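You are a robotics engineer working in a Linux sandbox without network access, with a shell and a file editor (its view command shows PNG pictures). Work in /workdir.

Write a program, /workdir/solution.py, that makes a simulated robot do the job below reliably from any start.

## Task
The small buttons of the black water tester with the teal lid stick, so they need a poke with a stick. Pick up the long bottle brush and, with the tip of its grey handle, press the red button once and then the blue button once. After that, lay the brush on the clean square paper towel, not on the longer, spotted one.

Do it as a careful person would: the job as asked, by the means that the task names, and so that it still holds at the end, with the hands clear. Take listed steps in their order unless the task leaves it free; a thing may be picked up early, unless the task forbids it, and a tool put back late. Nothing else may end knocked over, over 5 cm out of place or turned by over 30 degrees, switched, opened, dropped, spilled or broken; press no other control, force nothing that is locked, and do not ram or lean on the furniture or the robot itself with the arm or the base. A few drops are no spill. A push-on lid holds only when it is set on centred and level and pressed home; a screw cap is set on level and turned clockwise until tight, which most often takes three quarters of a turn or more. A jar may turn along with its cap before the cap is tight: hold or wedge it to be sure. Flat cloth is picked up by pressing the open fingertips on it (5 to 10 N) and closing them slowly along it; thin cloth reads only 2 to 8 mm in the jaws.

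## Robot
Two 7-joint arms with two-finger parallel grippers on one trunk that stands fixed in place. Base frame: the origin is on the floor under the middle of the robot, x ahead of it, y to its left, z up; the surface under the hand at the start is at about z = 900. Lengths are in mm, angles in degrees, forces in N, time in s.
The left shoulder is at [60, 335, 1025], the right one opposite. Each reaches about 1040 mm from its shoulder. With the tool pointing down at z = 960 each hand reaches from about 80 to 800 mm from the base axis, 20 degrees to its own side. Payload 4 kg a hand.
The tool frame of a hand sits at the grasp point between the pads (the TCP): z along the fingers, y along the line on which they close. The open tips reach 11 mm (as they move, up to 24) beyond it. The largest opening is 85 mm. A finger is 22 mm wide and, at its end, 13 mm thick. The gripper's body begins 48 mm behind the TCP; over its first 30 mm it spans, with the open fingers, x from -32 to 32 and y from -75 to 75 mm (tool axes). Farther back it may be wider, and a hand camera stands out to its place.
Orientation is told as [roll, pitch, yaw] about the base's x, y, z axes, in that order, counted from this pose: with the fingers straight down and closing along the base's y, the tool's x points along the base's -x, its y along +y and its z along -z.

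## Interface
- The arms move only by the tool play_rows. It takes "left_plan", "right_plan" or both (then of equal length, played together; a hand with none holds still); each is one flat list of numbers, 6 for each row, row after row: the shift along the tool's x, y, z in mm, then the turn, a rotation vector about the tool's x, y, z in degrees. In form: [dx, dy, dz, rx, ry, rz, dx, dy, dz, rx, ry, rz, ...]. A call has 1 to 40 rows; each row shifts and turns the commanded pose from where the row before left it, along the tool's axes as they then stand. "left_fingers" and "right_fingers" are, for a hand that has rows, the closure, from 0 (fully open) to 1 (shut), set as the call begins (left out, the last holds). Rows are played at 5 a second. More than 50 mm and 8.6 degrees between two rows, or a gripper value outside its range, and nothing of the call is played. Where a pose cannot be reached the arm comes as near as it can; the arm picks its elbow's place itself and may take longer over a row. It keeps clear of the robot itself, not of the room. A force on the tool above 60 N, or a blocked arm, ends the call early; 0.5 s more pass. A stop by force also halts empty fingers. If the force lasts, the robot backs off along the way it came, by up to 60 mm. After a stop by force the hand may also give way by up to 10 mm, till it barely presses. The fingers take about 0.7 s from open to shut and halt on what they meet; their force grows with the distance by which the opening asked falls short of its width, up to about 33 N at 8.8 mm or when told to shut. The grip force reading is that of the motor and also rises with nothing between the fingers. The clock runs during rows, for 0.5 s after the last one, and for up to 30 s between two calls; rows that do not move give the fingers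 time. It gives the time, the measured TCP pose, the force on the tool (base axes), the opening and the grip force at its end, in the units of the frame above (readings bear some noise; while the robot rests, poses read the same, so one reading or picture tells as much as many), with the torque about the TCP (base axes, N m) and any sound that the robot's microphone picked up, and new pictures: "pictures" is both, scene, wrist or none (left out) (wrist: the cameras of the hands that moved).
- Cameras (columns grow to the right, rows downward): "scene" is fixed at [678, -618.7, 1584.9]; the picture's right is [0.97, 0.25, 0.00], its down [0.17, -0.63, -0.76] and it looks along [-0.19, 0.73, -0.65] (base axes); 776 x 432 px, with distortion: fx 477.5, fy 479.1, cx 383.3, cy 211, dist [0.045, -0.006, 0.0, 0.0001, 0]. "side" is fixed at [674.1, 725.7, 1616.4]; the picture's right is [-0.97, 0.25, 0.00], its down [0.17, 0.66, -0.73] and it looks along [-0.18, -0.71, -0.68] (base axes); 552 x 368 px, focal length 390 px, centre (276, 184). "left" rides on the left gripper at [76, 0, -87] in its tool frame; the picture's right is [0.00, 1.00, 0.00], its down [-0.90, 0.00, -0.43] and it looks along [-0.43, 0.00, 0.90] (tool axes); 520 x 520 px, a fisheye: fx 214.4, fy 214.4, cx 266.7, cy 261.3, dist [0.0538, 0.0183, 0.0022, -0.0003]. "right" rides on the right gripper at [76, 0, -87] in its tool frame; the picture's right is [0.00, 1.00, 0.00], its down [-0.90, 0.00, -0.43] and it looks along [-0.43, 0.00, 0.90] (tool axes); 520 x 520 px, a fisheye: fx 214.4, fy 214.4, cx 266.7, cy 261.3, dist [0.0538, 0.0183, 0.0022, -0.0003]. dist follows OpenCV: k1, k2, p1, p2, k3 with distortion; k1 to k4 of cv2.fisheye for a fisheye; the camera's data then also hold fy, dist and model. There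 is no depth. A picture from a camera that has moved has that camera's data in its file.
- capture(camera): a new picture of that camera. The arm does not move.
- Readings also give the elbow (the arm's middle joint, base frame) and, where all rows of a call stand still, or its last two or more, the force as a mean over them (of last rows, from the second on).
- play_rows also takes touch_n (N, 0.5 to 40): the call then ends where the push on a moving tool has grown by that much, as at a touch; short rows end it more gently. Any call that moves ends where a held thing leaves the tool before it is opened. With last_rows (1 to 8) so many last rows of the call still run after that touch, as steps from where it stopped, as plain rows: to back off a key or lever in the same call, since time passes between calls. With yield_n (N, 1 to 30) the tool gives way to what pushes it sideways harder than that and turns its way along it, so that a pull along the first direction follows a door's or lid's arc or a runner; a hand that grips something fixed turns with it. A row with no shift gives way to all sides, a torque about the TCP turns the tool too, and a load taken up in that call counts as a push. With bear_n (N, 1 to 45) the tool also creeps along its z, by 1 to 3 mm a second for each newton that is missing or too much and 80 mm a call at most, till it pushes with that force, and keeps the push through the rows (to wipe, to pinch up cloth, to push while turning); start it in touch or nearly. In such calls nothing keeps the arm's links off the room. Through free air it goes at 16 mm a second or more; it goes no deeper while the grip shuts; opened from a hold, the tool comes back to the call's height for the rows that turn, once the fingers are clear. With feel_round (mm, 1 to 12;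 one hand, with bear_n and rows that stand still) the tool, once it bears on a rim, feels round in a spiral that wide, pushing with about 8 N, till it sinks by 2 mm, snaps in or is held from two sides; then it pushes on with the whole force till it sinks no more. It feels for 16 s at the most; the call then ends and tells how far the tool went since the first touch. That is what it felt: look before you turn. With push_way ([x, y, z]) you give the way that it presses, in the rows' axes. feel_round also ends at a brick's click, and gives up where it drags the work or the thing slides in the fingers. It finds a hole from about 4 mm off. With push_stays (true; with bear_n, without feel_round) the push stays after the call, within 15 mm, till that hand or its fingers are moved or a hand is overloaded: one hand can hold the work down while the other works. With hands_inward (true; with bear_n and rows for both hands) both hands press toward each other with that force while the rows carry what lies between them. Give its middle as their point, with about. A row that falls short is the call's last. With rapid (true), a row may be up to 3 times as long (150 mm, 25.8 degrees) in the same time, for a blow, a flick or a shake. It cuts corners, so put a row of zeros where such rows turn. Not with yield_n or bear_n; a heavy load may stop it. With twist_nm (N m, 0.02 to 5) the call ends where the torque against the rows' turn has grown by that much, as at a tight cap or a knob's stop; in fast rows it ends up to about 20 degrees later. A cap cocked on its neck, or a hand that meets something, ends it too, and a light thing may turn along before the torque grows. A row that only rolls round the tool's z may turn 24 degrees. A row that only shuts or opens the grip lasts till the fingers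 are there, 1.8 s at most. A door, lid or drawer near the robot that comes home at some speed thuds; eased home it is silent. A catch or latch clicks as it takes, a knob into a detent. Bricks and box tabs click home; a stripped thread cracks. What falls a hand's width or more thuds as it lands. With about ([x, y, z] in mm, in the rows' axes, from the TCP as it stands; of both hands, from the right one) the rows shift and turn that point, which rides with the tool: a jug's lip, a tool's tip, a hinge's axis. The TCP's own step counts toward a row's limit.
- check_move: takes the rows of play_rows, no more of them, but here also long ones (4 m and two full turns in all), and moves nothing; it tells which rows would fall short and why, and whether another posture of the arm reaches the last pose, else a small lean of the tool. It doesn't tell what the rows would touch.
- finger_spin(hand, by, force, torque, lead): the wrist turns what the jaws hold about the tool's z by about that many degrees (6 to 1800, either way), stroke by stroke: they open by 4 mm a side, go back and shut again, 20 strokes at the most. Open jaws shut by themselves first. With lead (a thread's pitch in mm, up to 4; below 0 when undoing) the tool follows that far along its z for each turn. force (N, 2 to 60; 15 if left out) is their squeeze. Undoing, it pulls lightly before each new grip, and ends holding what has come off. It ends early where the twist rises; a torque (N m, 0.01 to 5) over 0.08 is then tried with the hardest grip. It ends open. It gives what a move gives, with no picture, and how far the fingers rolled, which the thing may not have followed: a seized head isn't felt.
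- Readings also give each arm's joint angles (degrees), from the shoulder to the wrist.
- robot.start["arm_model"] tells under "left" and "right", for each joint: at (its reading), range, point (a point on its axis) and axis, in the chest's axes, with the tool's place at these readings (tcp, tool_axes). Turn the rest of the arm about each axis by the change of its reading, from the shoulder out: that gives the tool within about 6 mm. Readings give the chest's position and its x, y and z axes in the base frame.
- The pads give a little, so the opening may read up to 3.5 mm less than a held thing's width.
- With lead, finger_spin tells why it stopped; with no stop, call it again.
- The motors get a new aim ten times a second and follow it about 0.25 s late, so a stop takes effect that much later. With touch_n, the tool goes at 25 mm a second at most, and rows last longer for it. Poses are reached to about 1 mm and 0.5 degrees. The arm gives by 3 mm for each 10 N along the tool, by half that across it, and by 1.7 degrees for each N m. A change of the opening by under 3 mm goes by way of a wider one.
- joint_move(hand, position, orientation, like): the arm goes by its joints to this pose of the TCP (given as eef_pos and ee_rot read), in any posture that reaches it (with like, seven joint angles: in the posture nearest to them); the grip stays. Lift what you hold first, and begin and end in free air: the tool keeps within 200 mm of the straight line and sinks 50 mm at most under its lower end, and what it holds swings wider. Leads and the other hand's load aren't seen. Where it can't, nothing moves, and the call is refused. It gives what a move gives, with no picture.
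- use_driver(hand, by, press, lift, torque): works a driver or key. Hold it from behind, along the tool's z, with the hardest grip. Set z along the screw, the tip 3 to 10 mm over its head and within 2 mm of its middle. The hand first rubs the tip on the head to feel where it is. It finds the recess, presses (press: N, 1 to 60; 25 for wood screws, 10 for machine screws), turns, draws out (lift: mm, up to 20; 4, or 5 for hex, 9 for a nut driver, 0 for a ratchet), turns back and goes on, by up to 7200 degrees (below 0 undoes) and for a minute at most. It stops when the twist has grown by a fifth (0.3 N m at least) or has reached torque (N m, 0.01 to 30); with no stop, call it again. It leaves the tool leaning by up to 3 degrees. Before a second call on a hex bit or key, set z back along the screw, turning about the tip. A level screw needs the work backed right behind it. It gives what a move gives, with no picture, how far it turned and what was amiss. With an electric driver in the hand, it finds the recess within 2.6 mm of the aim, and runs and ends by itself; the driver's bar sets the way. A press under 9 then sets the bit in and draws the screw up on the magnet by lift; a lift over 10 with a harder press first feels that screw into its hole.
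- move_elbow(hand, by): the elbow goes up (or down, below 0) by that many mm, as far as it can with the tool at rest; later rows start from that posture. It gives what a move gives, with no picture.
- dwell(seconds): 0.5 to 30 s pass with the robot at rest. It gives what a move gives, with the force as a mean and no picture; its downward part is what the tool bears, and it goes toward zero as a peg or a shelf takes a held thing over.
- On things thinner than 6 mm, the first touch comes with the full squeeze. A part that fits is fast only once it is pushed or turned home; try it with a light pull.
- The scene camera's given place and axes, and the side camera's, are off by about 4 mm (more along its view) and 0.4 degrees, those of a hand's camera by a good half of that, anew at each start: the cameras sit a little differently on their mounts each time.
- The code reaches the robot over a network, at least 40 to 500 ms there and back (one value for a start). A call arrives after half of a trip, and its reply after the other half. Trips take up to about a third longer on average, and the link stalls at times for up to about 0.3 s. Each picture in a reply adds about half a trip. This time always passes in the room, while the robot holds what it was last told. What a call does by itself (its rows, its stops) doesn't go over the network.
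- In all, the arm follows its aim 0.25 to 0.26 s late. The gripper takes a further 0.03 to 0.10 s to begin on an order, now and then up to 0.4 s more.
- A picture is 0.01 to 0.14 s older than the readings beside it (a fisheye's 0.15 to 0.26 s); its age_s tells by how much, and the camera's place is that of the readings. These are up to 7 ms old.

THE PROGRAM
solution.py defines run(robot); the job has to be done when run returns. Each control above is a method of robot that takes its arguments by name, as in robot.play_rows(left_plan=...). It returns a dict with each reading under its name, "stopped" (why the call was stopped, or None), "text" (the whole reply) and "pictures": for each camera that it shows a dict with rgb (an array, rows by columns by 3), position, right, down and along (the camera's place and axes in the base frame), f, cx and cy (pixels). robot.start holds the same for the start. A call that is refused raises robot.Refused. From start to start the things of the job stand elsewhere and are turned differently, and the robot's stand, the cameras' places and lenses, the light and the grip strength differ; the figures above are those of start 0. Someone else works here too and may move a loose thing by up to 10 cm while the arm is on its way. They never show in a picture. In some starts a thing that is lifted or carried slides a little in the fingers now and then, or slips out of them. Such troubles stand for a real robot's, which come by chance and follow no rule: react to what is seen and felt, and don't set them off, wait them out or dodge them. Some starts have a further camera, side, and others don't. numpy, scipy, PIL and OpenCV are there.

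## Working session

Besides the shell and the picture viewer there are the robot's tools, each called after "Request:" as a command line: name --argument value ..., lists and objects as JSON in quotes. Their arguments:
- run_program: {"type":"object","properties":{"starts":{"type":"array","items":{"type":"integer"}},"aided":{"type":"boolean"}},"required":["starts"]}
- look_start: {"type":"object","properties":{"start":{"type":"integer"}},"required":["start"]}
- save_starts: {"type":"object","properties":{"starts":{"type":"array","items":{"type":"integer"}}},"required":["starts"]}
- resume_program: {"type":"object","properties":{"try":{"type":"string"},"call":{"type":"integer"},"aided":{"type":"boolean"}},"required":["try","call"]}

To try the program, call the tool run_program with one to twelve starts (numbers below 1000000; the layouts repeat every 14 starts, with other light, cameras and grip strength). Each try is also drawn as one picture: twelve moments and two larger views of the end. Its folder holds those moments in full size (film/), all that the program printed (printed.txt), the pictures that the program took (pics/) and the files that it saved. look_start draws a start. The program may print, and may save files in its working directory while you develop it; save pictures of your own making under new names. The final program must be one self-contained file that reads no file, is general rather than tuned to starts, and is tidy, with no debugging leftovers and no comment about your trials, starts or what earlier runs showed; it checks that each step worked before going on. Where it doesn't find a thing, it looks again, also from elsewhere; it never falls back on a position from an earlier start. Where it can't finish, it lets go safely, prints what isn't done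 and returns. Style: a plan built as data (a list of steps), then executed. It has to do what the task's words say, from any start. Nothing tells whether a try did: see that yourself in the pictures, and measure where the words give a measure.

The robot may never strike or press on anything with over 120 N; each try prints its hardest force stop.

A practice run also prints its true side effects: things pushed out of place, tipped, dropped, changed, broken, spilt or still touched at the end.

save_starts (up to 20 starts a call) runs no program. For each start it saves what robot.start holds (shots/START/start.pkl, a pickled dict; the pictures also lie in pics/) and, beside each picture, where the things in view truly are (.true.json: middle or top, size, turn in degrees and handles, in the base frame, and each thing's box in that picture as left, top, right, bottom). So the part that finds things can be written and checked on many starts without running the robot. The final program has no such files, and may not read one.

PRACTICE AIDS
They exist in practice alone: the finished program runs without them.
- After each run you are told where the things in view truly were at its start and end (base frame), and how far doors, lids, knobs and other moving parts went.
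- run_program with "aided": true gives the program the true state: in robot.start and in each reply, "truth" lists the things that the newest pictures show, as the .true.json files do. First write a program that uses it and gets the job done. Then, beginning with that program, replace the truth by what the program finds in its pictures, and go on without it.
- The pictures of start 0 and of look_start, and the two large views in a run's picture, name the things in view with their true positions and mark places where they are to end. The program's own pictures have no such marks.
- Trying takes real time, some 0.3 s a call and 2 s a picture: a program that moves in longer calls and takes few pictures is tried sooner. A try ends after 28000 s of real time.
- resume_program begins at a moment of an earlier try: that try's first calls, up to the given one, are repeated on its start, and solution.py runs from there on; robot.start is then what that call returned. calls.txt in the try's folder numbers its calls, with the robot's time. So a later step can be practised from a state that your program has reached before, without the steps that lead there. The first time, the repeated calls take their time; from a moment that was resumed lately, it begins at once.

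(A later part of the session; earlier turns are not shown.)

Request:
run_program --starts '[100,101,102,103,104,105,106,107,108,109,110,111]' --aided true

```text
start 100: the program ran to its end; ended at 216 s after 97 calls; force stops 0; side effects: none; picture: runs/028_start100/film.png
truly, at the start (base frame, mm): bottle brush middle [568.0, -117.0, 932.0], turned 83.0 degrees; power button middle [880.0, 55.0, 966.0], slid to -0.0 (shut 0.0, open 3.0); zero button middle [880.0, 98.0, 966.0], slid to -0.0 (shut 0.0, open 3.0); spare paper towel middle [550.0, 350.0, 900.0]
truly, at the end (base frame, mm): bottle brush middle [555.0, 351.0, 933.0], turned -47.0 degrees; power button middle [880.0, 55.0, 966.0], slid to -0.0 (shut 0.0, open 3.0); zero button middle [880.0, 98.0, 966.0], slid to -0.0 (shut 0.0, open 3.0); spare paper towel middle [550.0, 350.0, 900.0]; chlorine comparator middle [728.0, 454.0, 947.0], turned -96.0 degrees; yellow dropper cap middle [840.0, 410.0, 971.0], turned -82.0 degrees; red dropper cap middle [840.0, 480.0, 971.0], turned -79.0 degrees
truly, parts that move: power button slides from 0 (shut) to 3 (open) mm: -0 at the start, -0 to 3 on the way, -0 at the end; zero button slides from 0 (shut) to 3 (open) mm: -0 at the start, -0 to 3 on the way, -0 at the end; top right test bench drawer slides from 0 (shut) to 655 (open) mm: 0 at the start, 0 to 0 on the way, 0 at the end; read button slides from 0 (shut) to 3 (open) mm: -0 at the start, -0 to -0 on the way, -0 at the end; second right test bench drawer slides from 0 (shut) to 655 (open) mm: 0 at the start, 0 to 0 on the way, 0 at the end; photometer lid turns from 0 (shut) to 88 (open) degrees: -0 at the start, -0 to -0 on the way, -0 at the end; right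 test bench cupboard door turns from 0 (shut) to 94 (open) degrees: 0 at the start, 0 to 0 on the way, 0 at the end; left test bench cupboard door turns from 0 (shut) to 94 (open) degrees: 0 at the start, 0 to 0 on the way, 0 at the end
FORCED DROP phase 4
Setback: the left arm did not get to its goal.
The blue button clicked, but the display did not change.
Done: both buttons are pressed and the brush lies on the clean towel.

start 101: the program ran to its end; ended at 204 s after 96 calls; force stops 0; side effects: none; picture: runs/028_start101/film.png
truly, at the start (base frame, mm): bottle brush middle [589.0, 140.0, 932.0], turned -159.0 degrees; power button middle [830.0, 55.0, 966.0], slid to -0.0 (shut 0.0, open 3.0); zero button middle [830.0, 98.0, 966.0], slid to -0.0 (shut 0.0, open 3.0); spare paper towel middle [500.0, 350.0, 900.0]; pool thermometer middle [730.0, -211.0, 907.0], turned -70.0 degrees; chlorine tablet middle [682.0, -341.0, 911.0], turned -90.0 degrees; tablet tub middle [710.0, -341.0, 930.0], turned -90.0 degrees; chlorine tablet middle [710.0, -369.0, 911.0], turned -90.0 degrees; read button middle [830.0, 5.0, 966.0], slid to -0.0 (shut 0.0, open 3.0); top right test bench drawer middle [701.0, -163.0, 769.0], slid to 0.0 (shut 0.0, open 655.0)
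truly, at the end (base frame, mm): bottle brush middle [506.0, 347.0, 933.0], turned -46.0 degrees; power button middle [830.0, 55.0, 966.0], slid to -0.0 (shut 0.0, open 3.0); zero button middle [830.0, 98.0, 966.0], slid to -0.0 (shut 0.0, open 3.0); spare paper towel middle [500.0, 350.0, 900.0]; chlorine tablet middle [682.0, -341.0, 911.0], turned -90.0 degrees; chlorine tablet middle [710.0, -313.0, 911.0], turned -90.0 degrees; tablet tub middle [710.0, -341.0, 930.0], turned -90.0 degrees; pool thermometer middle [730.0, -211.0, 907.0], turned -70.0 degrees
truly, parts that move: power button slides from 0 (shut) to 3 (open) mm: -0 at the start, -0 to 3 on the way, -0 at the end; zero button slides from 0 (shut) to 3 (open) mm: -0 at the start, -0 to 3 on the way, -0 at the end; read button slides from 0 (shut) to 3 (open) mm: -0 at the start, -0 to -0 on the way, -0 at the end; top right test bench drawer slides from 0 (shut) to 655 (open) mm: 0 at the start, 0 to 0 on the way, 0 at the end; photometer lid turns from 0 (shut) to 88 (open) degrees: -0 at the start, -0 to -0 on the way, -0 at the end; left test bench cupboard door turns from 0 (shut) to 94 (open) degrees: 0 at the start, 0 to 0 on the way, 0 at the end
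FORCED DROP phase 5
Setback: the brush slipped out of the fingers.
Done: both buttons are pressed and the brush lies on the clean towel.

start 102: the program ran to its end; ended at 231 s after 103 calls; force stops 0; side effects: none; picture: runs/028_start102/film.png
truly, at the start (base frame, mm): bottle brush middle [485.0, -58.0, 932.0], turned 115.0 degrees; power button middle [780.0, 155.0, 966.0], slid to -0.0 (shut 0.0, open 3.0); zero button middle [780.0, 198.0, 966.0], slid to -0.0 (shut 0.0, open 3.0); spare paper towel middle [450.0, 450.0, 900.0]; chlorine comparator middle [628.0, 554.0, 947.0], turned -96.0 degrees; chlorine tablet middle [697.0, -180.0, 911.0], turned -90.0 degrees; pool thermometer middle [745.0, -50.0, 907.0], turned -70.0 degrees; chlorine tablet middle [725.0, -152.0, 911.0], turned -90.0 degrees; tablet tub middle [725.0, -180.0, 930.0], turned -90.0 degrees; read button middle [780.0, 105.0, 966.0], slid to -0.0 (shut 0.0, open 3.0); yellow dropper cap middle [740.0, 440.0, 971.0], turned -85.0 degrees; chlorine tablet middle [725.0, -208.0, 911.0], turned -90.0 degrees; yellow dropper cap middle [740.0, 510.0, 971.0], turned -82.0 degrees; chlorine tablet middle [753.0, -180.0, 911.0], turned -90.0 degrees; dpd dye dropper middle [740.0, 440.0, 940.0], turned -85.0 degrees; dpd buffer dropper middle [740.0, 510.0, 940.0], turned -82.0 degrees
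truly, at the end (base frame, mm): bottle brush middle [462.0, 457.0, 923.0], turned -54.0 degrees; power button middle [780.0, 155.0, 966.0], slid to -0.0 (shut 0.0, open 3.0); zero button middle [780.0, 198.0, 966.0], slid to -0.0 (shut 0.0, open 3.0); spare paper towel middle [450.0, 450.0, 900.0]; chlorine tablet middle [697.0, -180.0, 911.0], turned -90.0 degrees; tablet tub middle [725.0, -180.0, 930.0], turned -90.0 degrees; chlorine tablet middle [725.0, -208.0, 911.0], turned -90.0 degrees; chlorine tablet middle [725.0, -152.0, 911.0], turned -90.0 degrees
truly, parts that move: power button slides from 0 (shut) to 3 (open) mm: -0 at the start, -0 to 3 on the way, -0 at the end; zero button slides from 0 (shut) to 3 (open) mm: -0 at the start, -0 to 3 on the way, -0 at the end; read button slides from 0 (shut) to 3 (open) mm: -0 at the start, -0 to -0 on the way, -0 at the end; photometer lid turns from 0 (shut) to 88 (open) degrees: -0 at the start, -0 to -0 on the way, -0 at the end; left test bench cupboard door turns from 0 (shut) to 94 (open) degrees: 0 at the start, 0 to 0 on the way, 0 at the end
Setback: the brush slipped out of the fingers.
FORCED DROP phase 2
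Setback: the brush slipped out of the fingers.
Done: both buttons are pressed and the brush lies on the clean towel.

start 103: the program ran to its end; ended at 222 s after 96 calls; force stops 0; side effects: none; picture: runs/028_start103/film.png
truly, at the start (base frame, mm): bottle brush middle [455.0, 165.0, 932.0], turned 28.0 degrees; power button middle [780.0, 155.0, 966.0], slid to -0.0 (shut 0.0, open 3.0); zero button middle [780.0, 198.0, 966.0], slid to -0.0 (shut 0.0, open 3.0); spare paper towel middle [450.0, 450.0, 900.0]; tablet tub middle [660.0, -134.0, 930.0], turned -90.0 degrees; pool thermometer middle [680.0, -4.0, 907.0], turned -70.0 degrees; chlorine tablet middle [660.0, -162.0, 911.0], turned -90.0 degrees; chlorine comparator middle [628.0, 554.0, 947.0], turned -96.0 degrees; chlorine tablet middle [688.0, -134.0, 911.0], turned -90.0 degrees; yellow dropper cap middle [740.0, 440.0, 971.0], turned -85.0 degrees; yellow dropper cap middle [740.0, 510.0, 971.0], turned -82.0 degrees; spare sample bottle cap middle [800.0, -124.0, 1023.0], turned -84.0 degrees
truly, at the end (base frame, mm): bottle brush middle [448.0, 441.0, 931.0], turned -45.0 degrees; power button middle [780.0, 155.0, 966.0], slid to -0.0 (shut 0.0, open 3.0); zero button middle [780.0, 198.0, 966.0], slid to -0.0 (shut 0.0, open 3.0); spare paper towel middle [450.0, 451.0, 900.0]; chlorine tablet middle [632.0, -134.0, 911.0], turned -90.0 degrees; tablet tub middle [660.0, -134.0, 930.0], turned -90.0 degrees; chlorine tablet middle [660.0, -162.0, 911.0], turned -90.0 degrees; chlorine tablet middle [660.0, -106.0, 911.0], turned -90.0 degrees; chlorine tablet middle [688.0, -134.0, 911.0], turned -90.0 degrees
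truly, parts that move: power button slides from 0 (shut) to 3 (open) mm: -0 at the start, -0 to 3 on the way, -0 at the end; zero button slides from 0 (shut) to 3 (open) mm: -0 at the start, -0 to 3 on the way, -0 at the end; read button slides from 0 (shut) to 3 (open) mm: -0 at the start, -0 to -0 on the way, -0 at the end; photometer lid turns from 0 (shut) to 88 (open) degrees: -0 at the start, -0 to -0 on the way, -0 at the end; left test bench cupboard door turns from 0 (shut) to 94 (open) degrees: 0 at the start, 0 to 0 on the way, 0 at the end
FORCED DROP phase 0
Setback: the brush slipped out of the fingers.
The blue button clicked, but the display did not change.
Done: both buttons are pressed and the brush lies on the clean towel.

start 104: the program ran to its end; ended at 259 s after 124 calls; force stops 0; side effects: none; picture: runs/028_start104/film.png
truly, at the start (base frame, mm): bottle brush middle [519.0, 183.0, 932.0], turned -21.0 degrees; power button middle [830.0, 105.0, 966.0], slid to -0.0 (shut 0.0, open 3.0); zero button middle [830.0, 148.0, 966.0], slid to -0.0 (shut 0.0, open 3.0); spare paper towel middle [500.0, 400.0, 900.0]; pool thermometer middle [704.0, -100.0, 907.0], turned -70.0 degrees; chlorine tablet middle [656.0, -230.0, 911.0], turned -90.0 degrees; chlorine tablet middle [684.0, -202.0, 911.0], turned -90.0 degrees; tablet tub middle [684.0, -230.0, 930.0], turned -90.0 degrees
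truly, at the end (base frame, mm): bottle brush middle [506.0, 405.0, 933.0], turned -46.0 degrees; power button middle [830.0, 105.0, 966.0], slid to -0.0 (shut 0.0, open 3.0); zero button middle [830.0, 148.0, 966.0], slid to -0.0 (shut 0.0, open 3.0); spare paper towel middle [500.0, 400.0, 900.0]; chlorine tablet middle [656.0, -230.0, 911.0], turned -90.0 degrees; tablet tub middle [684.0, -230.0, 930.0], turned -90.0 degrees; chlorine tablet middle [684.0, -202.0, 911.0], turned -90.0 degrees; chlorine tablet middle [684.0, -258.0, 911.0], turned -90.0 degrees; chlorine tablet middle [712.0, -230.0, 911.0], turned -90.0 degrees; pool thermometer middle [704.0, -100.0, 907.0], turned -70.0 degrees
truly, parts that move: power button slides from 0 (shut) to 3 (open) mm: -0 at the start, -0 to 3 on the way, -0 at the end; zero button slides from 0 (shut) to 3 (open) mm: -0 at the start, -0 to 3 on the way, -0 at the end; read button slides from 0 (shut) to 3 (open) mm: -0 at the start, -0 to -0 on the way, -0 at the end; photometer lid turns from 0 (shut) to 88 (open) degrees: -0 at the start, -0 to -0 on the way, -0 at the end; top right test bench drawer slides from 0 (shut) to 655 (open) mm: 0 at the start, 0 to 0 on the way, 0 at the end; right test bench cupboard door turns from 0 (shut) to 94 (open) degrees: 0 at the start, 0 to 0 on the way, 0 at the end; second right test bench drawer slides from 0 (shut) to 655 (open) mm: 0 at the start, 0 to 0 on the way, 0 at the end; left test bench cupboard door turns from 0 (shut) to 94 (open) degrees: 0 at the start, 0 to 0 on the way, 0 at the end
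Setback: the brush is not where it was seen.
FORCED DROP phase 0
Setback: the brush slipped out of the fingers.
The blue button clicked, but the display did not change.
Done: both buttons are pressed and the brush lies on the clean towel.

start 105: the program ran to its end; ended at 212 s after 111 calls; force stops 0; side effects: none; picture: runs/028_start105/film.png
truly, at the start (base frame, mm): bottle brush middle [543.0, 133.0, 932.0], turned 173.0 degrees; power button middle [830.0, 55.0, 966.0], slid to -0.0 (shut 0.0, open 3.0); zero button middle [830.0, 98.0, 966.0], slid to -0.0 (shut 0.0, open 3.0); spare paper towel middle [500.0, 350.0, 900.0]; chlorine comparator middle [678.0, 454.0, 947.0], turned -96.0 degrees
truly, at the end (base frame, mm): bottle brush middle [506.0, 355.0, 917.0], turned -51.0 degrees; power button middle [830.0, 55.0, 966.0], slid to -0.0 (shut 0.0, open 3.0); zero button middle [830.0, 98.0, 966.0], slid to -0.0 (shut 0.0, open 3.0); spare paper towel middle [499.0, 351.0, 900.0]; chlorine tablet middle [682.0, -308.0, 911.0], turned -90.0 degrees; chlorine tablet middle [710.0, -280.0, 911.0], turned -90.0 degrees; tablet tub middle [710.0, -308.0, 930.0], turned -90.0 degrees; pool thermometer middle [730.0, -178.0, 907.0], turned -70.0 degrees; chlorine tablet middle [710.0, -336.0, 911.0], turned -90.0 degrees
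truly, parts that move: power button slides from 0 (shut) to 3 (open) mm: -0 at the start, -0 to 3 on the way, -0 at the end; zero button slides from 0 (shut) to 3 (open) mm: -0 at the start, -0 to 3 on the way, -0 at the end; read button slides from 0 (shut) to 3 (open) mm: -0 at the start, -0 to -0 on the way, -0 at the end; photometer lid turns from 0 (shut) to 88 (open) degrees: -0 at the start, -0 to -0 on the way, -0 at the end; left test bench cupboard door turns from 0 (shut) to 94 (open) degrees: 0 at the start, 0 to 0 on the way, 0 at the end
Setback: the brush is not where it was seen.
FORCED DROP phase 5
Setback: the brush slipped out of the fingers.
Done: both buttons are pressed and the brush lies on the clean towel.

start 106: the program ran to its end; ended at 188 s after 94 calls; force stops 0; side effects: bottle brush was dropped, not set down; picture: runs/028_start106/film.png
truly, at the start (base frame, mm): bottle brush middle [570.0, 185.0, 932.0], turned 11.0 degrees; power button middle [880.0, 105.0, 966.0], slid to -0.0 (shut 0.0, open 3.0); zero button middle [880.0, 148.0, 966.0], slid to -0.0 (shut 0.0, open 3.0); spare paper towel middle [550.0, 400.0, 900.0]; chlorine tablet middle [732.0, -188.0, 911.0], turned -90.0 degrees
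truly, at the end (base frame, mm): bottle brush middle [560.0, 407.0, 917.0], turned -52.0 degrees; power button middle [880.0, 105.0, 966.0], slid to -0.0 (shut 0.0, open 3.0); zero button middle [880.0, 148.0, 966.0], slid to -0.0 (shut 0.0, open 3.0); spare paper towel middle [550.0, 400.0, 900.0]; chlorine tablet middle [732.0, -188.0, 911.0], turned -90.0 degrees
truly, parts that move: power button slides from 0 (shut) to 3 (open) mm: -0 at the start, -0 to 3 on the way, -0 at the end; zero button slides from 0 (shut) to 3 (open) mm: -0 at the start, -0 to 3 on the way, -0 at the end; read button slides from 0 (shut) to 3 (open) mm: -0 at the start, -0 to -0 on the way, -0 at the end; photometer lid turns from 0 (shut) to 88 (open) degrees: -0 at the start, -0 to -0 on the way, -0 at the end; top right test bench drawer slides from 0 (shut) to 655 (open) mm: 0 at the start, 0 to 0 on the way, 0 at the end; right test bench cupboard door turns from 0 (shut) to 94 (open) degrees: 0 at the start, 0 to 0 on the way, 0 at the end; left test bench cupboard door turns from 0 (shut) to 94 (open) degrees: 0 at the start, 0 to 0 on the way, 0 at the end
Setback: the brush is not where it was seen.
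FORCED DROP phase 1
Setback: the brush slipped out of the fingers.
Done: both buttons are pressed and the brush lies on the clean towel.

start 107: the program ran to its end; ended at 153 s after 77 calls; force stops 0; side effects: none; picture: runs/028_start107/film.png
truly, at the start (base frame, mm): bottle brush middle [469.0, -58.0, 932.0], turned 102.0 degrees; power button middle [780.0, 105.0, 966.0], slid to -0.0 (shut 0.0, open 3.0); zero button middle [780.0, 148.0, 966.0], slid to -0.0 (shut 0.0, open 3.0); spare paper towel middle [450.0, 400.0, 900.0]; chlorine tablet middle [589.0, -230.0, 911.0], turned -90.0 degrees; pool thermometer middle [637.0, -100.0, 907.0], turned -70.0 degrees; chlorine tablet middle [617.0, -202.0, 911.0], turned -90.0 degrees; tablet tub middle [617.0, -230.0, 930.0], turned -90.0 degrees; chlorine tablet middle [617.0, -258.0, 911.0], turned -90.0 degrees; chlorine tablet middle [645.0, -230.0, 911.0], turned -90.0 degrees; spare sample bottle cap middle [757.0, -220.0, 1023.0], turned -84.0 degrees; chlorine comparator middle [628.0, 504.0, 947.0], turned -96.0 degrees
truly, at the end (base frame, mm): bottle brush middle [450.0, 398.0, 931.0], turned -43.0 degrees; power button middle [780.0, 105.0, 966.0], slid to -0.0 (shut 0.0, open 3.0); zero button middle [780.0, 148.0, 966.0], slid to -0.0 (shut 0.0, open 3.0); spare paper towel middle [449.0, 400.0, 900.0]; chlorine tablet middle [589.0, -230.0, 911.0], turned -90.0 degrees; tablet tub middle [617.0, -230.0, 930.0], turned -90.0 degrees; chlorine tablet middle [617.0, -202.0, 911.0], turned -90.0 degrees; chlorine tablet middle [617.0, -258.0, 911.0], turned -90.0 degrees; chlorine tablet middle [645.0, -230.0, 911.0], turned -90.0 degrees; pool thermometer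 middle [637.0, -101.0, 907.0], turned -70.0 degrees; spare sample bottle cap middle [757.0, -220.0, 1023.0], turned -84.0 degrees; spare sample bottle middle [757.0, -220.0, 964.0], turned -84.0 degrees
truly, parts that move: power button slides from 0 (shut) to 3 (open) mm: -0 at the start, -0 to 3 on the way, -0 at the end; zero button slides from 0 (shut) to 3 (open) mm: -0 at the start, -0 to 3 on the way, -0 at the end; read button slides from 0 (shut) to 3 (open) mm: -0 at the start, -0 to -0 on the way, -0 at the end; photometer lid turns from 0 (shut) to 88 (open) degrees: -0 at the start, -0 to -0 on the way, -0 at the end; left test bench cupboard door turns from 0 (shut) to 94 (open) degrees: 0 at the start, 0 to 0 on the way, 0 at the end
FORCED DROP phase 5
Setback: the brush slipped out of the fingers.
Done: both buttons are pressed and the brush lies on the clean towel.

start 108: the program ran to its end; ended at 174 s after 94 calls; force stops 0; side effects: none; picture: runs/028_start108/film.png
truly, at the start (base frame, mm): bottle brush middle [410.0, 12.0, 932.0], turned -84.0 degrees; power button middle [780.0, 55.0, 966.0], slid to -0.0 (shut 0.0, open 3.0); zero button middle [780.0, 98.0, 966.0], slid to -0.0 (shut 0.0, open 3.0); spare paper towel middle [450.0, 350.0, 900.0]; chlorine comparator middle [628.0, 454.0, 947.0], turned -96.0 degrees; yellow dropper cap middle [740.0, 340.0, 971.0], turned -85.0 degrees; yellow dropper cap middle [740.0, 410.0, 971.0], turned -82.0 degrees; dpd dye dropper middle [740.0, 340.0, 940.0], turned -85.0 degrees; dpd buffer dropper middle [740.0, 410.0, 940.0], turned -82.0 degrees; red dropper cap middle [740.0, 480.0, 971.0], turned -79.0 degrees; phenol red dropper middle [740.0, 480.0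, 940.0], turned -79.0 degrees; blue dropper cap middle [850.0, 340.0, 971.0], turned -94.0 degrees; blue dropper cap middle [850.0, 410.0, 971.0], turned -91.0 degrees; edta titrant dropper middle [850.0, 340.0, 940.0], turned -94.0 degrees
truly, at the end (base frame, mm): bottle brush middle [457.0, 357.0, 917.0], turned -51.0 degrees; power button middle [780.0, 55.0, 966.0], slid to -0.0 (shut 0.0, open 3.0); zero button middle [780.0, 98.0, 966.0], slid to -0.0 (shut 0.0, open 3.0); spare paper towel middle [450.0, 350.0, 900.0]; chlorine tablet middle [695.0, -280.0, 911.0], turned -90.0 degrees; chlorine comparator middle [628.0, 454.0, 947.0], turned -96.0 degrees; tablet tub middle [723.0, -280.0, 930.0], turned -90.0 degrees; chlorine tablet middle [723.0, -252.0, 911.0], turned -90.0 degrees; yellow dropper cap middle [740.0, 340.0, 971.0], turned -85.0 degrees
truly, parts that move: power button slides from 0 (shut) to 3 (open) mm: -0 at the start, -0 to 3 on the way, -0 at the end; zero button slides from 0 (shut) to 3 (open) mm: -0 at the start, -0 to 3 on the way, -0 at the end; read button slides from 0 (shut) to 3 (open) mm: -0 at the start, -0 to -0 on the way, -0 at the end; photometer lid turns from 0 (shut) to 88 (open) degrees: -0 at the start, -0 to -0 on the way, -0 at the end; left test bench cupboard door turns from 0 (shut) to 94 (open) degrees: 0 at the start, 0 to 0 on the way, 0 at the end
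Setback: the brush is not where it was seen.
FORCED DROP phase 5
Setback: the brush slipped out of the fingers.
Done: both buttons are pressed and the brush lies on the clean towel.

start 109: the program ran to its end; ended at 238 s after 132 calls; force stops 0; side effects: none; picture: runs/028_start109/film.png
truly, at the start (base frame, mm): bottle brush middle [518.0, -93.0, 932.0], turned -162.0 degrees; power button middle [830.0, 55.0, 966.0], slid to -0.0 (shut 0.0, open 3.0); zero button middle [830.0, 98.0, 966.0], slid to -0.0 (shut 0.0, open 3.0); spare paper towel middle [500.0, 350.0, 900.0]; chlorine comparator middle [678.0, 454.0, 947.0], turned -96.0 degrees
truly, at the end (base frame, mm): bottle brush middle [507.0, 352.0, 917.0], turned -53.0 degrees; power button middle [830.0, 55.0, 966.0], slid to -0.0 (shut 0.0, open 3.0); zero button middle [830.0, 98.0, 966.0], slid to -0.0 (shut 0.0, open 3.0); spare paper towel middle [501.0, 348.0, 900.0]
truly, parts that move: power button slides from 0 (shut) to 3 (open) mm: -0 at the start, -0 to 3 on the way, -0 at the end; zero button slides from 0 (shut) to 3 (open) mm: -0 at the start, -0 to 3 on the way, -0 at the end; read button slides from 0 (shut) to 3 (open) mm: -0 at the start, -0 to -0 on the way, -0 at the end; photometer lid turns from 0 (shut) to 88 (open) degrees: -0 at the start, -0 to -0 on the way, -0 at the end; left test bench cupboard door turns from 0 (shut) to 94 (open) degrees: 0 at the start, 0 to 0 on the way, 0 at the end
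FORCED DROP phase 0
Setback: the brush slipped out of the fingers.
Setback: the brush slipped out of the fingers.
Setback: the brush slipped out of the fingers.
The blue button clicked, but the display did not change.
Done: both buttons are pressed and the brush lies on the clean towel.

start 110: the program ran to its end; ended at 249 s after 130 calls; force stops 0; side effects: none; picture: runs/028_start110/film.png
truly, at the start (base frame, mm): bottle brush middle [652.0, 56.0, 932.0], turned -7.0 degrees; power button middle [880.0, 55.0, 966.0], slid to -0.0 (shut 0.0, open 3.0); zero button middle [880.0, 98.0, 966.0], slid to -0.0 (shut 0.0, open 3.0); spare paper towel middle [550.0, 350.0, 900.0]; pool thermometer middle [713.0, -150.0, 907.0], turned -70.0 degrees; chlorine tablet middle [665.0, -280.0, 911.0], turned -90.0 degrees; tablet tub middle [693.0, -280.0, 930.0], turned -90.0 degrees; chlorine tablet middle [693.0, -308.0, 911.0], turned -90.0 degrees
truly, at the end (base frame, mm): bottle brush middle [548.0, 343.0, 925.0], turned -43.0 degrees; power button middle [880.0, 55.0, 966.0], slid to -0.0 (shut 0.0, open 3.0); zero button middle [880.0, 98.0, 966.0], slid to -0.0 (shut 0.0, open 3.0); spare paper towel middle [550.0, 350.0, 900.0]; chlorine tablet middle [665.0, -280.0, 911.0], turned -90.0 degrees; tablet tub middle [693.0, -280.0, 930.0], turned -90.0 degrees; chlorine tablet middle [693.0, -252.0, 911.0], turned -90.0 degrees; chlorine tablet middle [693.0, -308.0, 911.0], turned -90.0 degrees; pool thermometer middle [713.0, -150.0, 907.0], turned -70.0 degrees; chlorine tablet middle [721.0, -280.0, 911.0], turned -90.0 degrees
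truly, parts that move: power button slides from 0 (shut) to 3 (open) mm: -0 at the start, -0 to 3 on the way, -0 at the end; zero button slides from 0 (shut) to 3 (open) mm: -0 at the start, -0 to 3 on the way, -0 at the end; read button slides from 0 (shut) to 3 (open) mm: -0 at the start, -0 to -0 on the way, -0 at the end; photometer lid turns from 0 (shut) to 88 (open) degrees: -0 at the start, -0 to 0.1 on the way, -0 at the end; top right test bench drawer slides from 0 (shut) to 655 (open) mm: 0 at the start, 0 to 0 on the way, 0 at the end; second right test bench drawer slides from 0 (shut) to 655 (open) mm: 0 at the start, 0 to 0 on the way, 0 at the end; left test bench cupboard door turns from 0 (shut) to 94 (open) degrees: 0 at the start, 0 to 0 on the way, 0 at the end
FORCED DROP phase 1
Setback: the brush slipped out of the fingers.
Done: both buttons are pressed and the brush lies on the clean towel.

start 111: the program ran to its end; ended at 170 s after 82 calls; force stops 0; side effects: none; picture: runs/028_start111/film.png
truly, at the start (base frame, mm): bottle brush middle [583.0, -4.0, 932.0], turned -168.0 degrees; power button middle [830.0, 105.0, 966.0], slid to -0.0 (shut 0.0, open 3.0); zero button middle [830.0, 148.0, 966.0], slid to -0.0 (shut 0.0, open 3.0); spare paper towel middle [500.0, 400.0, 900.0]; chlorine tablet middle [710.0, -296.0, 911.0], turned -90.0 degrees; chlorine tablet middle [682.0, -268.0, 911.0], turned -90.0 degrees; chlorine comparator middle [678.0, 504.0, 947.0], turned -96.0 degrees; tablet tub middle [710.0, -268.0, 930.0], turned -90.0 degrees
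truly, at the end (base frame, mm): bottle brush middle [498.0, 389.0, 925.0], turned -43.0 degrees; power button middle [830.0, 105.0, 966.0], slid to -0.0 (shut 0.0, open 3.0); zero button middle [830.0, 148.0, 966.0], slid to -0.0 (shut 0.0, open 3.0); spare paper towel middle [501.0, 400.0, 900.0]; chlorine tablet middle [682.0, -268.0, 911.0], turned -90.0 degrees; tablet tub middle [710.0, -268.0, 930.0], turned -90.0 degrees; chlorine tablet middle [710.0, -240.0, 911.0], turned -90.0 degrees; chlorine tablet middle [710.0, -296.0, 911.0], turned -90.0 degrees
truly, parts that move: power button slides from 0 (shut) to 3 (open) mm: -0 at the start, -0 to 3 on the way, -0 at the end; zero button slides from 0 (shut) to 3 (open) mm: -0 at the start, -0 to 3 on the way, -0 at the end; read button slides from 0 (shut) to 3 (open) mm: -0 at the start, -0 to -0 on the way, -0 at the end; photometer lid turns from 0 (shut) to 88 (open) degrees: -0 at the start, -0 to -0 on the way, -0 at the end; left test bench cupboard door turns from 0 (shut) to 94 (open) degrees: 0 at the start, 0 to 0 on the way, 0 at the end
FORCED DROP phase 5
Setback: the brush slipped out of the fingers.
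Done: both buttons are pressed and the brush lies on the clean towel.
```

```bash
cd /workdir && for s in 100 103 104 109; do echo == $s; grep -n "press\|display\|fit_held\|>>>" runs/028_start$s/dev.txt | sed 's/q=\[[^]]*\]//; s/e=\[[^]]*\]//' | cut -c1-170 | tail -32; done
```

```text
== 100
25:[69.8] press.aim play_ l n=8 p=[ 868   59 1080] F=[0.1, 0.2, -0.5] w=24.4    
26:    #12 fit_held score 0.95 tip [ 882.6   56.8 1008. ] hd -159 shift [ 1.7 -0.3  7.8] 0.0 ERR [-0.5 -1.9  1. ] 1.9 (0.9s)
27:[72.5] press.aim play_ l n=2 p=[ 868   60 1071] F=[0.0, -0.3, -0.7] w=24.4    
28:    #13 fit_held score 0.95 tip [881.3  57.6 999. ] hd -119 shift [-0.6  0.1 -0.1] 0.2 ERR [-0.8 -2.2  0.9] 2.0 (0.5s)
29:    #13 display_text lit 0 (0.0s)
30:[75.1] press.aim play_ l n=3 p=[ 867   60 1041] F=[-0.4, 0.9, -0.2] w=24.4    
31:    #14 fit_held score 0.91 tip [880.5  57.6 969.6] hd 5 shift [ 0.5 -0.1  0.2] 0.1 ERR [-1.1 -2.2  0.6] 2.1 (0.6s)
32:[77.5] press.aim play_ l n=2 p=[ 869   59 1043] F=[0.0, -0.4, -0.2] w=24.4    
33:    #15 fit_held score 0.89 tip [882.7  56.1 971.2] hd 121 shift [-0.4  0.1 -0.2] 0.1 ERR [-0.4 -2.2  1.2] 1.9 (0.7s)
34:[80.3] press play_ l n=3 p=[ 869   59 1035] F=[0.3, 1.2, 13.9] w=24.4   click 
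35:[82.0] press play_ l n=3 p=[ 869   59 1057] F=[0.8, 0.5, -0.9] w=24.4    
36:    #16 display_text lit 577 (0.1s)
37:>>> FORCED DROP phase 4
38:[83.9] press.aim play_ l n=1 p=[ 870   81 1065] F=[0.3, 0.2, 0.1] w=24.4    
39:[85.4] press.aim play_ l n=2 p=[ 870   81 1065] F=[0.2, 0.4, 0.3] w=39.5   click 
40:[87.5] press.aim play_ l n=4 p=[ 870   81 1065] F=[0.3, 0.6, 0.4] w=20.9    
41:>>> Setback: the left arm did not get to its goal.
71:[155.3] press.aim play_ l n=7 p=[ 869  104 1071] F=[-0.2, 0.4, 0.1] w=24.6    
72:    #25 fit_held score 0.93 tip [ 884.2  100.5 1001.4] hd 125 shift [ 1.9 -0.3  3.2] 0.4 ERR [ 1.1 -0.8  0.4] 0.7 (0.7s)
73:    #25 display_text lit 354 (0.0s)
74:[158.2] press.aim play_ l n=3 p=[ 866  104 1041] F=[0.9, 0.2, -1.1] w=24.6    
75:    #26 fit_held score 0.84 tip [880.9 100.9 971.9] hd -134 shift [-0.7  0.1  0. ] 0.1 ERR [-0.2 -0.9  0.9] 0.7 (0.5s)
76:[160.7] press play_ l n=3 p=[ 866  104 1032] F=[-1.3, 1.0, 18.9] w=24.6   click 
77:[162.1] press play_ l n=3 p=[ 867  103 1054] F=[0.0, 0.0, -0.6] w=24.6    
78:    #27 display_text lit 378 (0.1s)
79:>>> The blue button clicked, but the display did not change.
97:>>> Done: both buttons are pressed and the brush lies on the clean towel.
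== 103
21:>>> FORCED DROP phase 0
25:>>> Setback: the brush slipped out of the fingers.
64:[155.2] press.aim play_ l n=8 p=[ 766  156 1071] F=[-0.8, -0.8, -0.7] w=21.3    
65:    #27 fit_held score 0.90 tip [ 760.8  156.7 1007. ] hd -9 shift [-18.4   3.5   8.9] 6.8 ERR [-1.5 -3.  -1.5] 2.8 (0.5s)
66:[157.7] press.aim play_ l n=2 p=[ 777  155 1064] F=[0.0, -0.1, -1.5] w=21.3    
67:    #28 fit_held score 0.84 tip [ 779.5  154.4 1000.9] hd -18 shift [ 0.2 -0.   0.8] 0.1 ERR [-1.1 -1.8 -0.2] 2.3 (0.5s)
68:    #28 display_text lit 337 (0.0s)
69:[160.2] press.aim play_ l n=3 p=[ 776  156 1036] F=[-0.4, -0.1, -0.2] w=21.3    
70:    #29 fit_held score 0.81 tip [778.6 155.3 970.2] hd -15 shift [ 0.1 -0.  -1.9] 0.1 ERR [-1.  -2.4 -1.8] 2.8 (0.5s)
71:[162.9] press play_ l n=3 p=[ 776  155 1025] F=[-0.3, -1.1, 15.8] w=21.3   click 
72:[164.6] press play_ l n=3 p=[ 775  156 1050] F=[-0.2, -0.2, 0.2] w=21.3    
73:    #30 display_text lit 0 (0.1s)
74:[166.8] press.aim play_ l n=3 p=[ 776  198 1065] F=[0.1, 0.0, 0.0] w=21.3    
75:    #31 fit_held score 0.82 tip [ 776.8  197.3 1002.4] hd 0 shift [-1.6  0.3  2.7] 1.5 ERR [-1.8 -2.4 -0.7] 2.9 (0.5s)
76:    #31 display_text lit 0 (0.0s)
77:[169.4] press.aim play_ l n=3 p=[ 778  197 1032] F=[-0.6, -0.2, 0.1] w=21.3    
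78:    #32 fit_held score 0.81 tip [780.  197.2 968.6] hd -38 shift [-0.8  0.1 -0.5] 0.3 ERR [-1.7 -1.5 -1.5] 2.5 (0.5s)
79:[171.9] press.aim play_ l n=2 p=[ 777  197 1034] F=[-0.6, -1.4, -0.3] w=21.3    
80:    #33 fit_held score 0.80 tip [779.8 196.7 970.2] hd 63 shift [ 0.2 -0.  -0.7] 0.1 ERR [-2.8 -1.5 -1.8] 2.5 (0.7s)
81:[174.7] press play_ l n=3 p=[ 776  198 1024] F=[-0.8, -0.7, 16.7] w=21.3   click 
82:[176.2] press play_ l n=3 p=[ 776  197 1049] F=[-0.1, -1.2, -0.4] w=21.3    
83:    #34 display_text lit 0 (0.1s)
84:>>> The blue button clicked, but the display did not change.
97:>>> Done: both buttons are pressed and the brush lies on the clean towel.
== 104
16:>>> Setback: the brush is not where it was seen.
37:>>> FORCED DROP phase 0
41:>>> Setback: the brush slipped out of the fingers.
96:[204.1] press.aim play_ l n=8 p=[ 816  110 1073] F=[0.0, 0.4, -0.8] w=23.8    
97:    #36 fit_held score 0.92 tip [ 826.6  108.1 1001.4] hd -5 shift [-3.1  0.6  3.3] 1.9 ERR [-2.1 -1.6  0.3] 1.7 (0.5s)
98:    #36 display_text lit 385 (0.0s)
99:[206.5] press.aim play_ l n=3 p=[ 817  110 1043] F=[0.2, 0.3, -0.6] w=23.8    
100:    #37 fit_held score 0.86 tip [829.8 107.9 971.1] hd -110 shift [ 0.3 -0.1 -0.2] 0.3 ERR [-1.3 -1.8  0.1] 1.5 (0.7s)
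101:[209.1] press play_ l n=3 p=[ 818  111 1034] F=[-1.4, 1.7, 18.3] w=23.8   click 
102:[210.5] press play_ l n=3 p=[ 817  109 1058] F=[-0.9, 0.3, -0.7] w=23.8    
103:    #38 display_text lit 0 (0.1s)
104:[212.5] press.aim play_ l n=3 p=[ 819  152 1072] F=[0.0, 0.6, 0.0] w=23.8    
105:    #39 fit_held score 0.89 tip [ 830.4  149.7 1000.7] hd -17 shift [-1.   0.2  0.5] 1.3 ERR [-0.7 -1.1  0.7] 1.5 (0.7s)
106:    #39 display_text lit 0 (0.0s)
107:[215.0] press.aim play_ l n=3 p=[ 818  154 1041] F=[0.2, 0.0, -0.1] w=23.8    
108:    #40 fit_held score 0.81 tip [830.1 151.3 970.1] hd 5 shift [-0.3  0.1  0.1] 0.2 ERR [-0.5 -1.   0.1] 1.4 (0.5s)
109:[217.4] press play_ l n=3 p=[ 819  153 1034] F=[-2.8, 0.9, 19.2] w=23.8   click 
110:[218.9] press play_ l n=3 p=[ 818  153 1055] F=[0.4, -0.5, -0.5] w=23.8    
111:    #41 display_text lit 0 (0.1s)
112:>>> The blue button clicked, but the display did not change.
125:>>> Done: both buttons are pressed and the brush lies on the clean towel.
== 109
23:>>> FORCED DROP phase 0
27:>>> Setback: the brush slipped out of the fingers.
53:>>> Setback: the brush slipped out of the fingers.
75:>>> Setback: the brush slipped out of the fingers.
100:[186.5] press.aim play_ l n=8 p=[ 816   57 1074] F=[-0.2, 0.3, -1.1] w=23.7    
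101:    #33 fit_held score 0.93 tip [ 823.7   55.5 1001.7] hd -8 shift [-4.9  0.9  1.6] 3.3 ERR [ 7.2  0.3 -1.5] 8.6 (0.8s)
102:[188.5] press.aim play_ l n=2 p=[ 818   57 1070] F=[-0.3, 1.4, -0.4] w=23.7    
103:    #34 fit_held score 0.90 tip [830.4  54.5 999.6] hd 174 shift [ 0.1 -0.   1. ] 0.1 ERR [7.  0.8 0.1] 8.4 (0.6s)
104:    #34 display_text lit 751 (0.0s)
105:[190.3] press.aim play_ l n=3 p=[ 818   56 1041] F=[0.7, -0.2, -0.3] w=23.7    
106:    #35 fit_held score 0.80 tip [830.1  54.2 969.6] hd -164 shift [ 0.2 -0.  -1.2] 0.3 ERR [ 7.2 -0.  -1. ] 8.8 (0.6s)
107:[192.0] press.aim play_ l n=2 p=[ 819   57 1043] F=[-0.7, -0.3, -0.2] w=23.7    
108:    #36 fit_held score 0.82 tip [829.7  54.9 971.5] hd 11 shift [ 0.2 -0.   0.3] 0.0 ERR [ 7.3 -0.4 -1.2] 8.6 (0.6s)
109:[193.9] press play_ l n=3 p=[ 820   57 1032] F=[-2.2, 0.0, 16.6] w=23.7   click 
110:[195.0] press play_ l n=3 p=[ 820   58 1055] F=[0.1, -0.6, -0.6] w=23.7    
111:    #37 display_text lit 0 (0.1s)
112:[196.6] press.aim play_ l n=3 p=[ 818   99 1071] F=[1.8, 0.8, -0.3] w=23.7    
113:    #38 fit_held score 0.88 tip [ 828.2   97.6 1001.1] hd -17 shift [-1.9  0.3  1.2] 1.4 ERR [ 6.2  0.4 -0.6] 8.2 (0.5s)
114:    #38 display_text lit 0 (0.0s)
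115:[198.4] press.aim play_ l n=3 p=[ 820   99 1040] F=[0.9, 1.2, -0.9] w=23.7    
116:    #39 fit_held score 0.84 tip [831.6  97.3 970. ] hd 178 shift [ 0.1 -0.  -0.5] 0.3 ERR [ 7.7  0.5 -0.6] 9.0 (0.6s)
117:[200.1] press.aim play_ l n=2 p=[ 819  100 1042] F=[-0.6, 0.2, -0.8] w=23.7    
118:    #40 fit_held score 0.85 tip [829.9  97.5 972.3] hd 37 shift [0. 0. 1.] 0.2 ERR [ 8.  -0.2 -0.4] 9.2 (0.6s)
119:[201.9] press play_ l n=3 p=[ 820   99 1032] F=[-1.3, 0.0, 16.0] w=23.1   click 
120:[203.1] press play_ l n=3 p=[ 820  101 1056] F=[-0.2, -0.5, -0.8] w=23.1    
121:    #41 display_text lit 0 (0.1s)
122:>>> The blue button clicked, but the display did not change.
135:>>> Done: both buttons are pressed and the brush lies on the clean towel.
```

```bash
cd /workdir && for s in 106 110; do echo == $s; grep -A26 "FORCED" runs/028_start$s/dev.txt | sed 's/q=\[[^]]*\]//; s/e=\[[^]]*\]//' | cut -c1-170; done; grep -A3 FORCED runs/028_start10[0-57-9]/dev.txt runs/028_start111/dev.txt | sed 's/q=\[[^]]*\]//; s/e=\[[^]]*\]//' | cut -c10-170
```

```text
== 106
>>> FORCED DROP phase 1
[80.1] face_tester play_ l n=11 p=[ 724  174 1092] F=[0.4, -0.5, -0.8] w=24.5    
[81.5] face_tester play_ l n=2 p=[ 724  174 1092] F=[1.6, 0.3, 0.7] w=40.2   thud 
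[83.4] face_tester play_ l n=4 p=[ 725  173 1092] F=[0.2, -0.3, 0.5] w=0.3    
>>> Setback: the brush slipped out of the fingers.
[85.6] let_go play_ l n=5 p=[ 725  173 1092] F=[0.5, -0.6, -0.3] w=47.3    
[86.7] let_go play_ l n=2 p=[ 715  175 1109] F=[-0.5, -0.5, -0.2] w=47.3    
[87.8] let_go play_ r n=2 p=[ 330 -479 1200] F=[-1.4, 0.3, 0.1] w=85.3    
[93.2] survey joint l n=0 p=[ 370  200 1171] F=[0.1, 1.4, -0.3] w=47.3    
[94.3] survey play_ l n=2 p=[ 370  200 1169] F=[-0.1, -0.7, 0.3] w=84.9    
[98.4] survey joint r n=0 p=[ 370 -200 1170] F=[1.2, -0.1, 0.7] w=85.3    
[99.6] survey play_ r n=2 p=[ 370 -199 1170] F=[0.0, 0.9, -0.2] w=85.3    
    #20 find_tester score 0.00 at [878.4 103.4 969. ] hd 1.0 ERR [-1.6 -1.6  0. ] (2.5s)
    #20 find_towel score 0.86 at [548.2 397.9 900. ] hd -3.0 ERR [-1.8 -2.1  0. ] (0.3s)
    #20 spot_brush score 2.71 tip [642.7 305.7 908.7] hd -110 ERR [-0.8 -6.1 -5.3] 5.3 (1.4s)
[107.8] take_brush play_ r n=9 p=[ 331 -482 1198] F=[0.2, 0.5, 0.0] w=85.3    
    check every row is in reach
[112.2] take_brush.pick_up play_ l n=17 p=[ 607  206 1053] F=[0.1, 0.0, -0.3] w=84.9    
    #21 fit_lying score 0.90 tip [647.6 313.4 908.7] hd -110 shift [5.  7.8 0. ] 0.0 ERR [ 4.1  1.7 -5.3] 5.3 (0.3s)
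[114.7] take_brush.pick_up play_ l n=5 p=[618 233 981] F=[-0.1, 0.3, -0.5] w=63.2    
    #22 fit_lying score 0.84 tip [647.9 311.2 908.7] hd -110 shift [ 0.3 -2.2  0. ] 0.0 ERR [ 4.4 -0.6 -5.3] 5.3 (0.3s)
[118.2] take_brush.pick_up play_ l n=4 p=[624 244 928] F=[0.6, -0.7, 0.0] w=63.2    
    #23 fit_lying score 0.84 tip [647.1 313.7 908.7] hd -110 shift [-0.7  2.5  0. ] 0.5 ERR [ 3.7  1.9 -5.3] 4.9 (0.3s)
[121.2] take_brush.pick_up play_ l n=5 p=[624 244 928] F=[-0.1, -0.8, -0.5] w=20.8    
[122.7] take_brush.pick_up play_ l n=4 p=[624 243 958] F=[-0.4, -0.5, -0.4] w=20.8    
[127.2] take_brush play_ l n=19 p=[ 516  129 1040] F=[0.3, -0.7, -0.5] w=20.8    
[130.2] face_tester play_ l n=11 p=[ 725  173 1094] F=[-0.4, -0.2, -1.3] w=20.8    
== 110
>>> FORCED DROP phase 1
[81.1] face_tester play_ l n=11 p=[ 721  125 1095] F=[-0.4, 0.8, -1.0] w=24.4    
[82.3] face_tester play_ l n=2 p=[ 721  125 1095] F=[0.7, 0.3, 0.8] w=40.2   thud 
[84.1] face_tester play_ l n=4 p=[ 721  125 1095] F=[-0.4, 0.5, -0.1] w=0.2    
>>> Setback: the brush slipped out of the fingers.
[86.1] let_go play_ l n=5 p=[ 721  125 1095] F=[-0.1, 0.5, 0.6] w=47.0    
[87.1] let_go play_ l n=2 p=[ 714  127 1109] F=[-0.2, 0.4, 0.5] w=47.0    
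[88.1] let_go play_ r n=2 p=[ 330 -480 1200] F=[0.2, 0.4, -0.7] w=85.0    
[93.6] survey joint l n=0 p=[ 370  200 1170] F=[0.6, -0.2, 0.0] w=47.0    
[94.6] survey play_ l n=2 p=[ 370  200 1170] F=[-0.2, -0.3, -0.9] w=85.2    
[98.6] survey joint r n=0 p=[ 370 -199 1170] F=[0.1, -0.3, -0.3] w=85.0    
[99.6] survey play_ r n=2 p=[ 370 -200 1170] F=[0.0, 0.1, 0.0] w=85.0    
    #17 find_tester None (2.2s)
    #17 find_towel score 0.90 at [549.7 349.8 900. ] hd -3.0 ERR [-0.3 -0.2  0. ] (0.3s)
    #17 spot_brush score 0.74 tip [605.8 -14.2 908.7] hd 0 ERR [-17.9   1.9   5.4] 22.2 (1.3s)
[108.2] survey joint l n=0 p=[ 450  430 1190] F=[0.0, 0.1, 0.4] w=85.2    
[109.2] survey play_ l n=2 p=[ 450  430 1190] F=[0.2, 0.1, 0.6] w=85.2    
[111.6] survey joint r n=0 p=[ 440    0 1170] F=[-0.3, 0.2, 1.1] w=85.0    
[112.6] survey play_ r n=2 p=[ 440    0 1170] F=[0.2, 1.3, 0.3] w=85.0    
    #21 find_tester None (2.9s)
    #21 find_towel score 0.89 at [549.7 349.8 900. ] hd -3.0 ERR [-0.3 -0.2  0. ] (1.1s)
    #21 spot_brush score 0.64 tip [605.8 -14.2 908.7] hd 0 ERR [-17.9   1.9   5.4] 22.2 (2.0s)
[124.0] survey joint r n=0 p=[ 399 -380 1191] F=[0.3, 0.2, 0.3] w=85.0    
[125.0] survey play_ r n=2 p=[ 401 -380 1189] F=[0.2, 1.0, 0.0] w=85.0    
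[128.9] survey joint l n=0 p=[ 440   60 1169] F=[1.2, -0.3, 0.1] w=85.2    
[129.9] survey play_ l n=2 p=[ 440   60 1171] F=[-0.1, 1.3, -1.0] w=85.2    
    #25 find_tester None (7.7s)
start100/dev.txt:>>> FORCED DROP phase 4
start100/dev.txt-[83.9] press.aim play_ l n=1 p=[ 870   81 1065] F=[0.3, 0.2, 0.1] w=24.4    
start100/dev.txt-[85.4] press.aim play_ l n=2 p=[ 870   81 1065] F=[0.2, 0.4, 0.3] w=39.5   click 
start100/dev.txt-[87.5] press.aim play_ l n=4 p=[ 870   81 1065] F=[0.3, 0.6, 0.4] w=20.9    

start101/dev.txt:>>> FORCED DROP phase 5
start101/dev.txt-[88.9] lay_on_towel play_ l n=4 p=[ 697  196 1056] F=[0.1, -0.3, -0.5] w=24.1    
start101/dev.txt-[90.3] lay_on_towel play_ l n=2 p=[ 698  196 1056] F=[1.7, -0.6, 0.2] w=40.9   thud 
start101/dev.txt-[92.3] lay_on_towel play_ l n=4 p=[ 698  196 1056] F=[0.0, 0.3, -0.7] w=0.0    

start102/dev.txt:>>> FORCED DROP phase 2
start102/dev.txt-[113.5] press.aim play_ l n=4 p=[ 709  185 1075] F=[0.2, -0.3, -0.4] w=24.5    
start102/dev.txt-[114.9] press.aim play_ l n=2 p=[ 708  186 1076] F=[0.5, -0.1, 0.2] w=39.9   thud 
start102/dev.txt-[116.9] press.aim play_ l n=4 p=[ 708  186 1076] F=[-0.4, -0.1, 0.4] w=0.0    

start103/dev.txt:>>> FORCED DROP phase 0
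start103/dev.txt-[52.0] face_tester play_ l n=6 p=[ 549  212 1073] F=[-1.1, 0.1, -0.2] w=24.5    
start103/dev.txt-[53.5] face_tester play_ l n=2 p=[ 548  211 1073] F=[0.1, -1.0, -0.6] w=39.7   thud, click, click 
start103/dev.txt-[55.7] face_tester play_ l n=4 p=[ 548  211 1073] F=[-0.2, 0.3, -0.2] w=0.0    

start104/dev.txt:>>> FORCED DROP phase 0
start104/dev.txt-[78.6] face_tester play_ l n=6 p=[ 592  157 1072] F=[0.1, 0.1, -0.2] w=24.4    
start104/dev.txt-[80.0] face_tester play_ l n=2 p=[ 592  158 1072] F=[-0.2, 0.4, 0.7] w=39.8   thud, click 
start104/dev.txt-[82.0] face_tester play_ l n=4 p=[ 592  158 1072] F=[-0.4, 0.2, -0.2] w=0.0    

start105/dev.txt:>>> FORCED DROP phase 5
start105/dev.txt-[116.5] lay_on_towel play_ l n=4 p=[ 702  200 1056] F=[0.6, 0.7, -0.3] w=24.2    
start105/dev.txt-[117.7] lay_on_towel play_ l n=2 p=[ 701  200 1056] F=[0.0, -0.3, -0.8] w=39.6   thud 
start105/dev.txt-[119.5] lay_on_towel play_ l n=4 p=[ 701  200 1056] F=[-0.7, -0.4, 0.9] w=0.2    

start107/dev.txt:>>> FORCED DROP phase 5
start107/dev.txt-[76.9] lay_on_towel play_ l n=4 p=[ 654  251 1052] F=[0.5, 0.9, -0.5] w=24.1    
start107/dev.txt-[78.1] lay_on_towel play_ l n=2 p=[ 654  251 1052] F=[-0.5, -1.0, -0.8] w=40.1    
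start107/dev.txt-[80.0] lay_on_towel play_ l n=4 p=[ 654  251 1052] F=[-1.0, -0.3, 0.2] w=0.0    

start108/dev.txt:>>> FORCED DROP phase 5
start108/dev.txt-[98.5] lay_on_towel play_ l n=4 p=[ 649  199 1048] F=[0.4, 0.6, -1.7] w=24.3    
start108/dev.txt-[99.9] lay_on_towel play_ l n=2 p=[ 649  199 1048] F=[-0.1, 0.1, 0.0] w=39.9   thud 
start108/dev.txt-[101.7] lay_on_towel play_ l n=4 p=[ 649  199 1048] F=[-0.8, -0.2, 0.1] w=0.1    

start109/dev.txt:>>> FORCED DROP phase 0
start109/dev.txt-[56.2] face_tester play_ l n=6 p=[ 592  115 1073] F=[-1.0, -0.1, 0.2] w=24.1    
start109/dev.txt-[57.4] face_tester play_ l n=2 p=[ 593  115 1074] F=[0.1, 0.6, -1.5] w=40.9   thud, click 
start109/dev.txt-[59.2] face_tester play_ l n=4 p=[ 593  115 1074] F=[0.6, -0.5, 0.4] w=0.0    

start111/dev.txt:>>> FORCED DROP phase 5
start111/dev.txt-[87.0] lay_on_towel play_ l n=4 p=[ 702  249 1055] F=[0.0, 0.6, -0.6] w=24.1    
start111/dev.txt-[88.3] lay_on_towel play_ l n=2 p=[ 702  249 1055] F=[0.4, -0.4, 0.1] w=40.2   thud, click 
start111/dev.txt-[90.2] lay_on_towel play_ l n=4 p=[ 702  249 1055] F=[-0.1, 0.0, 0.7] w=0.0    
```

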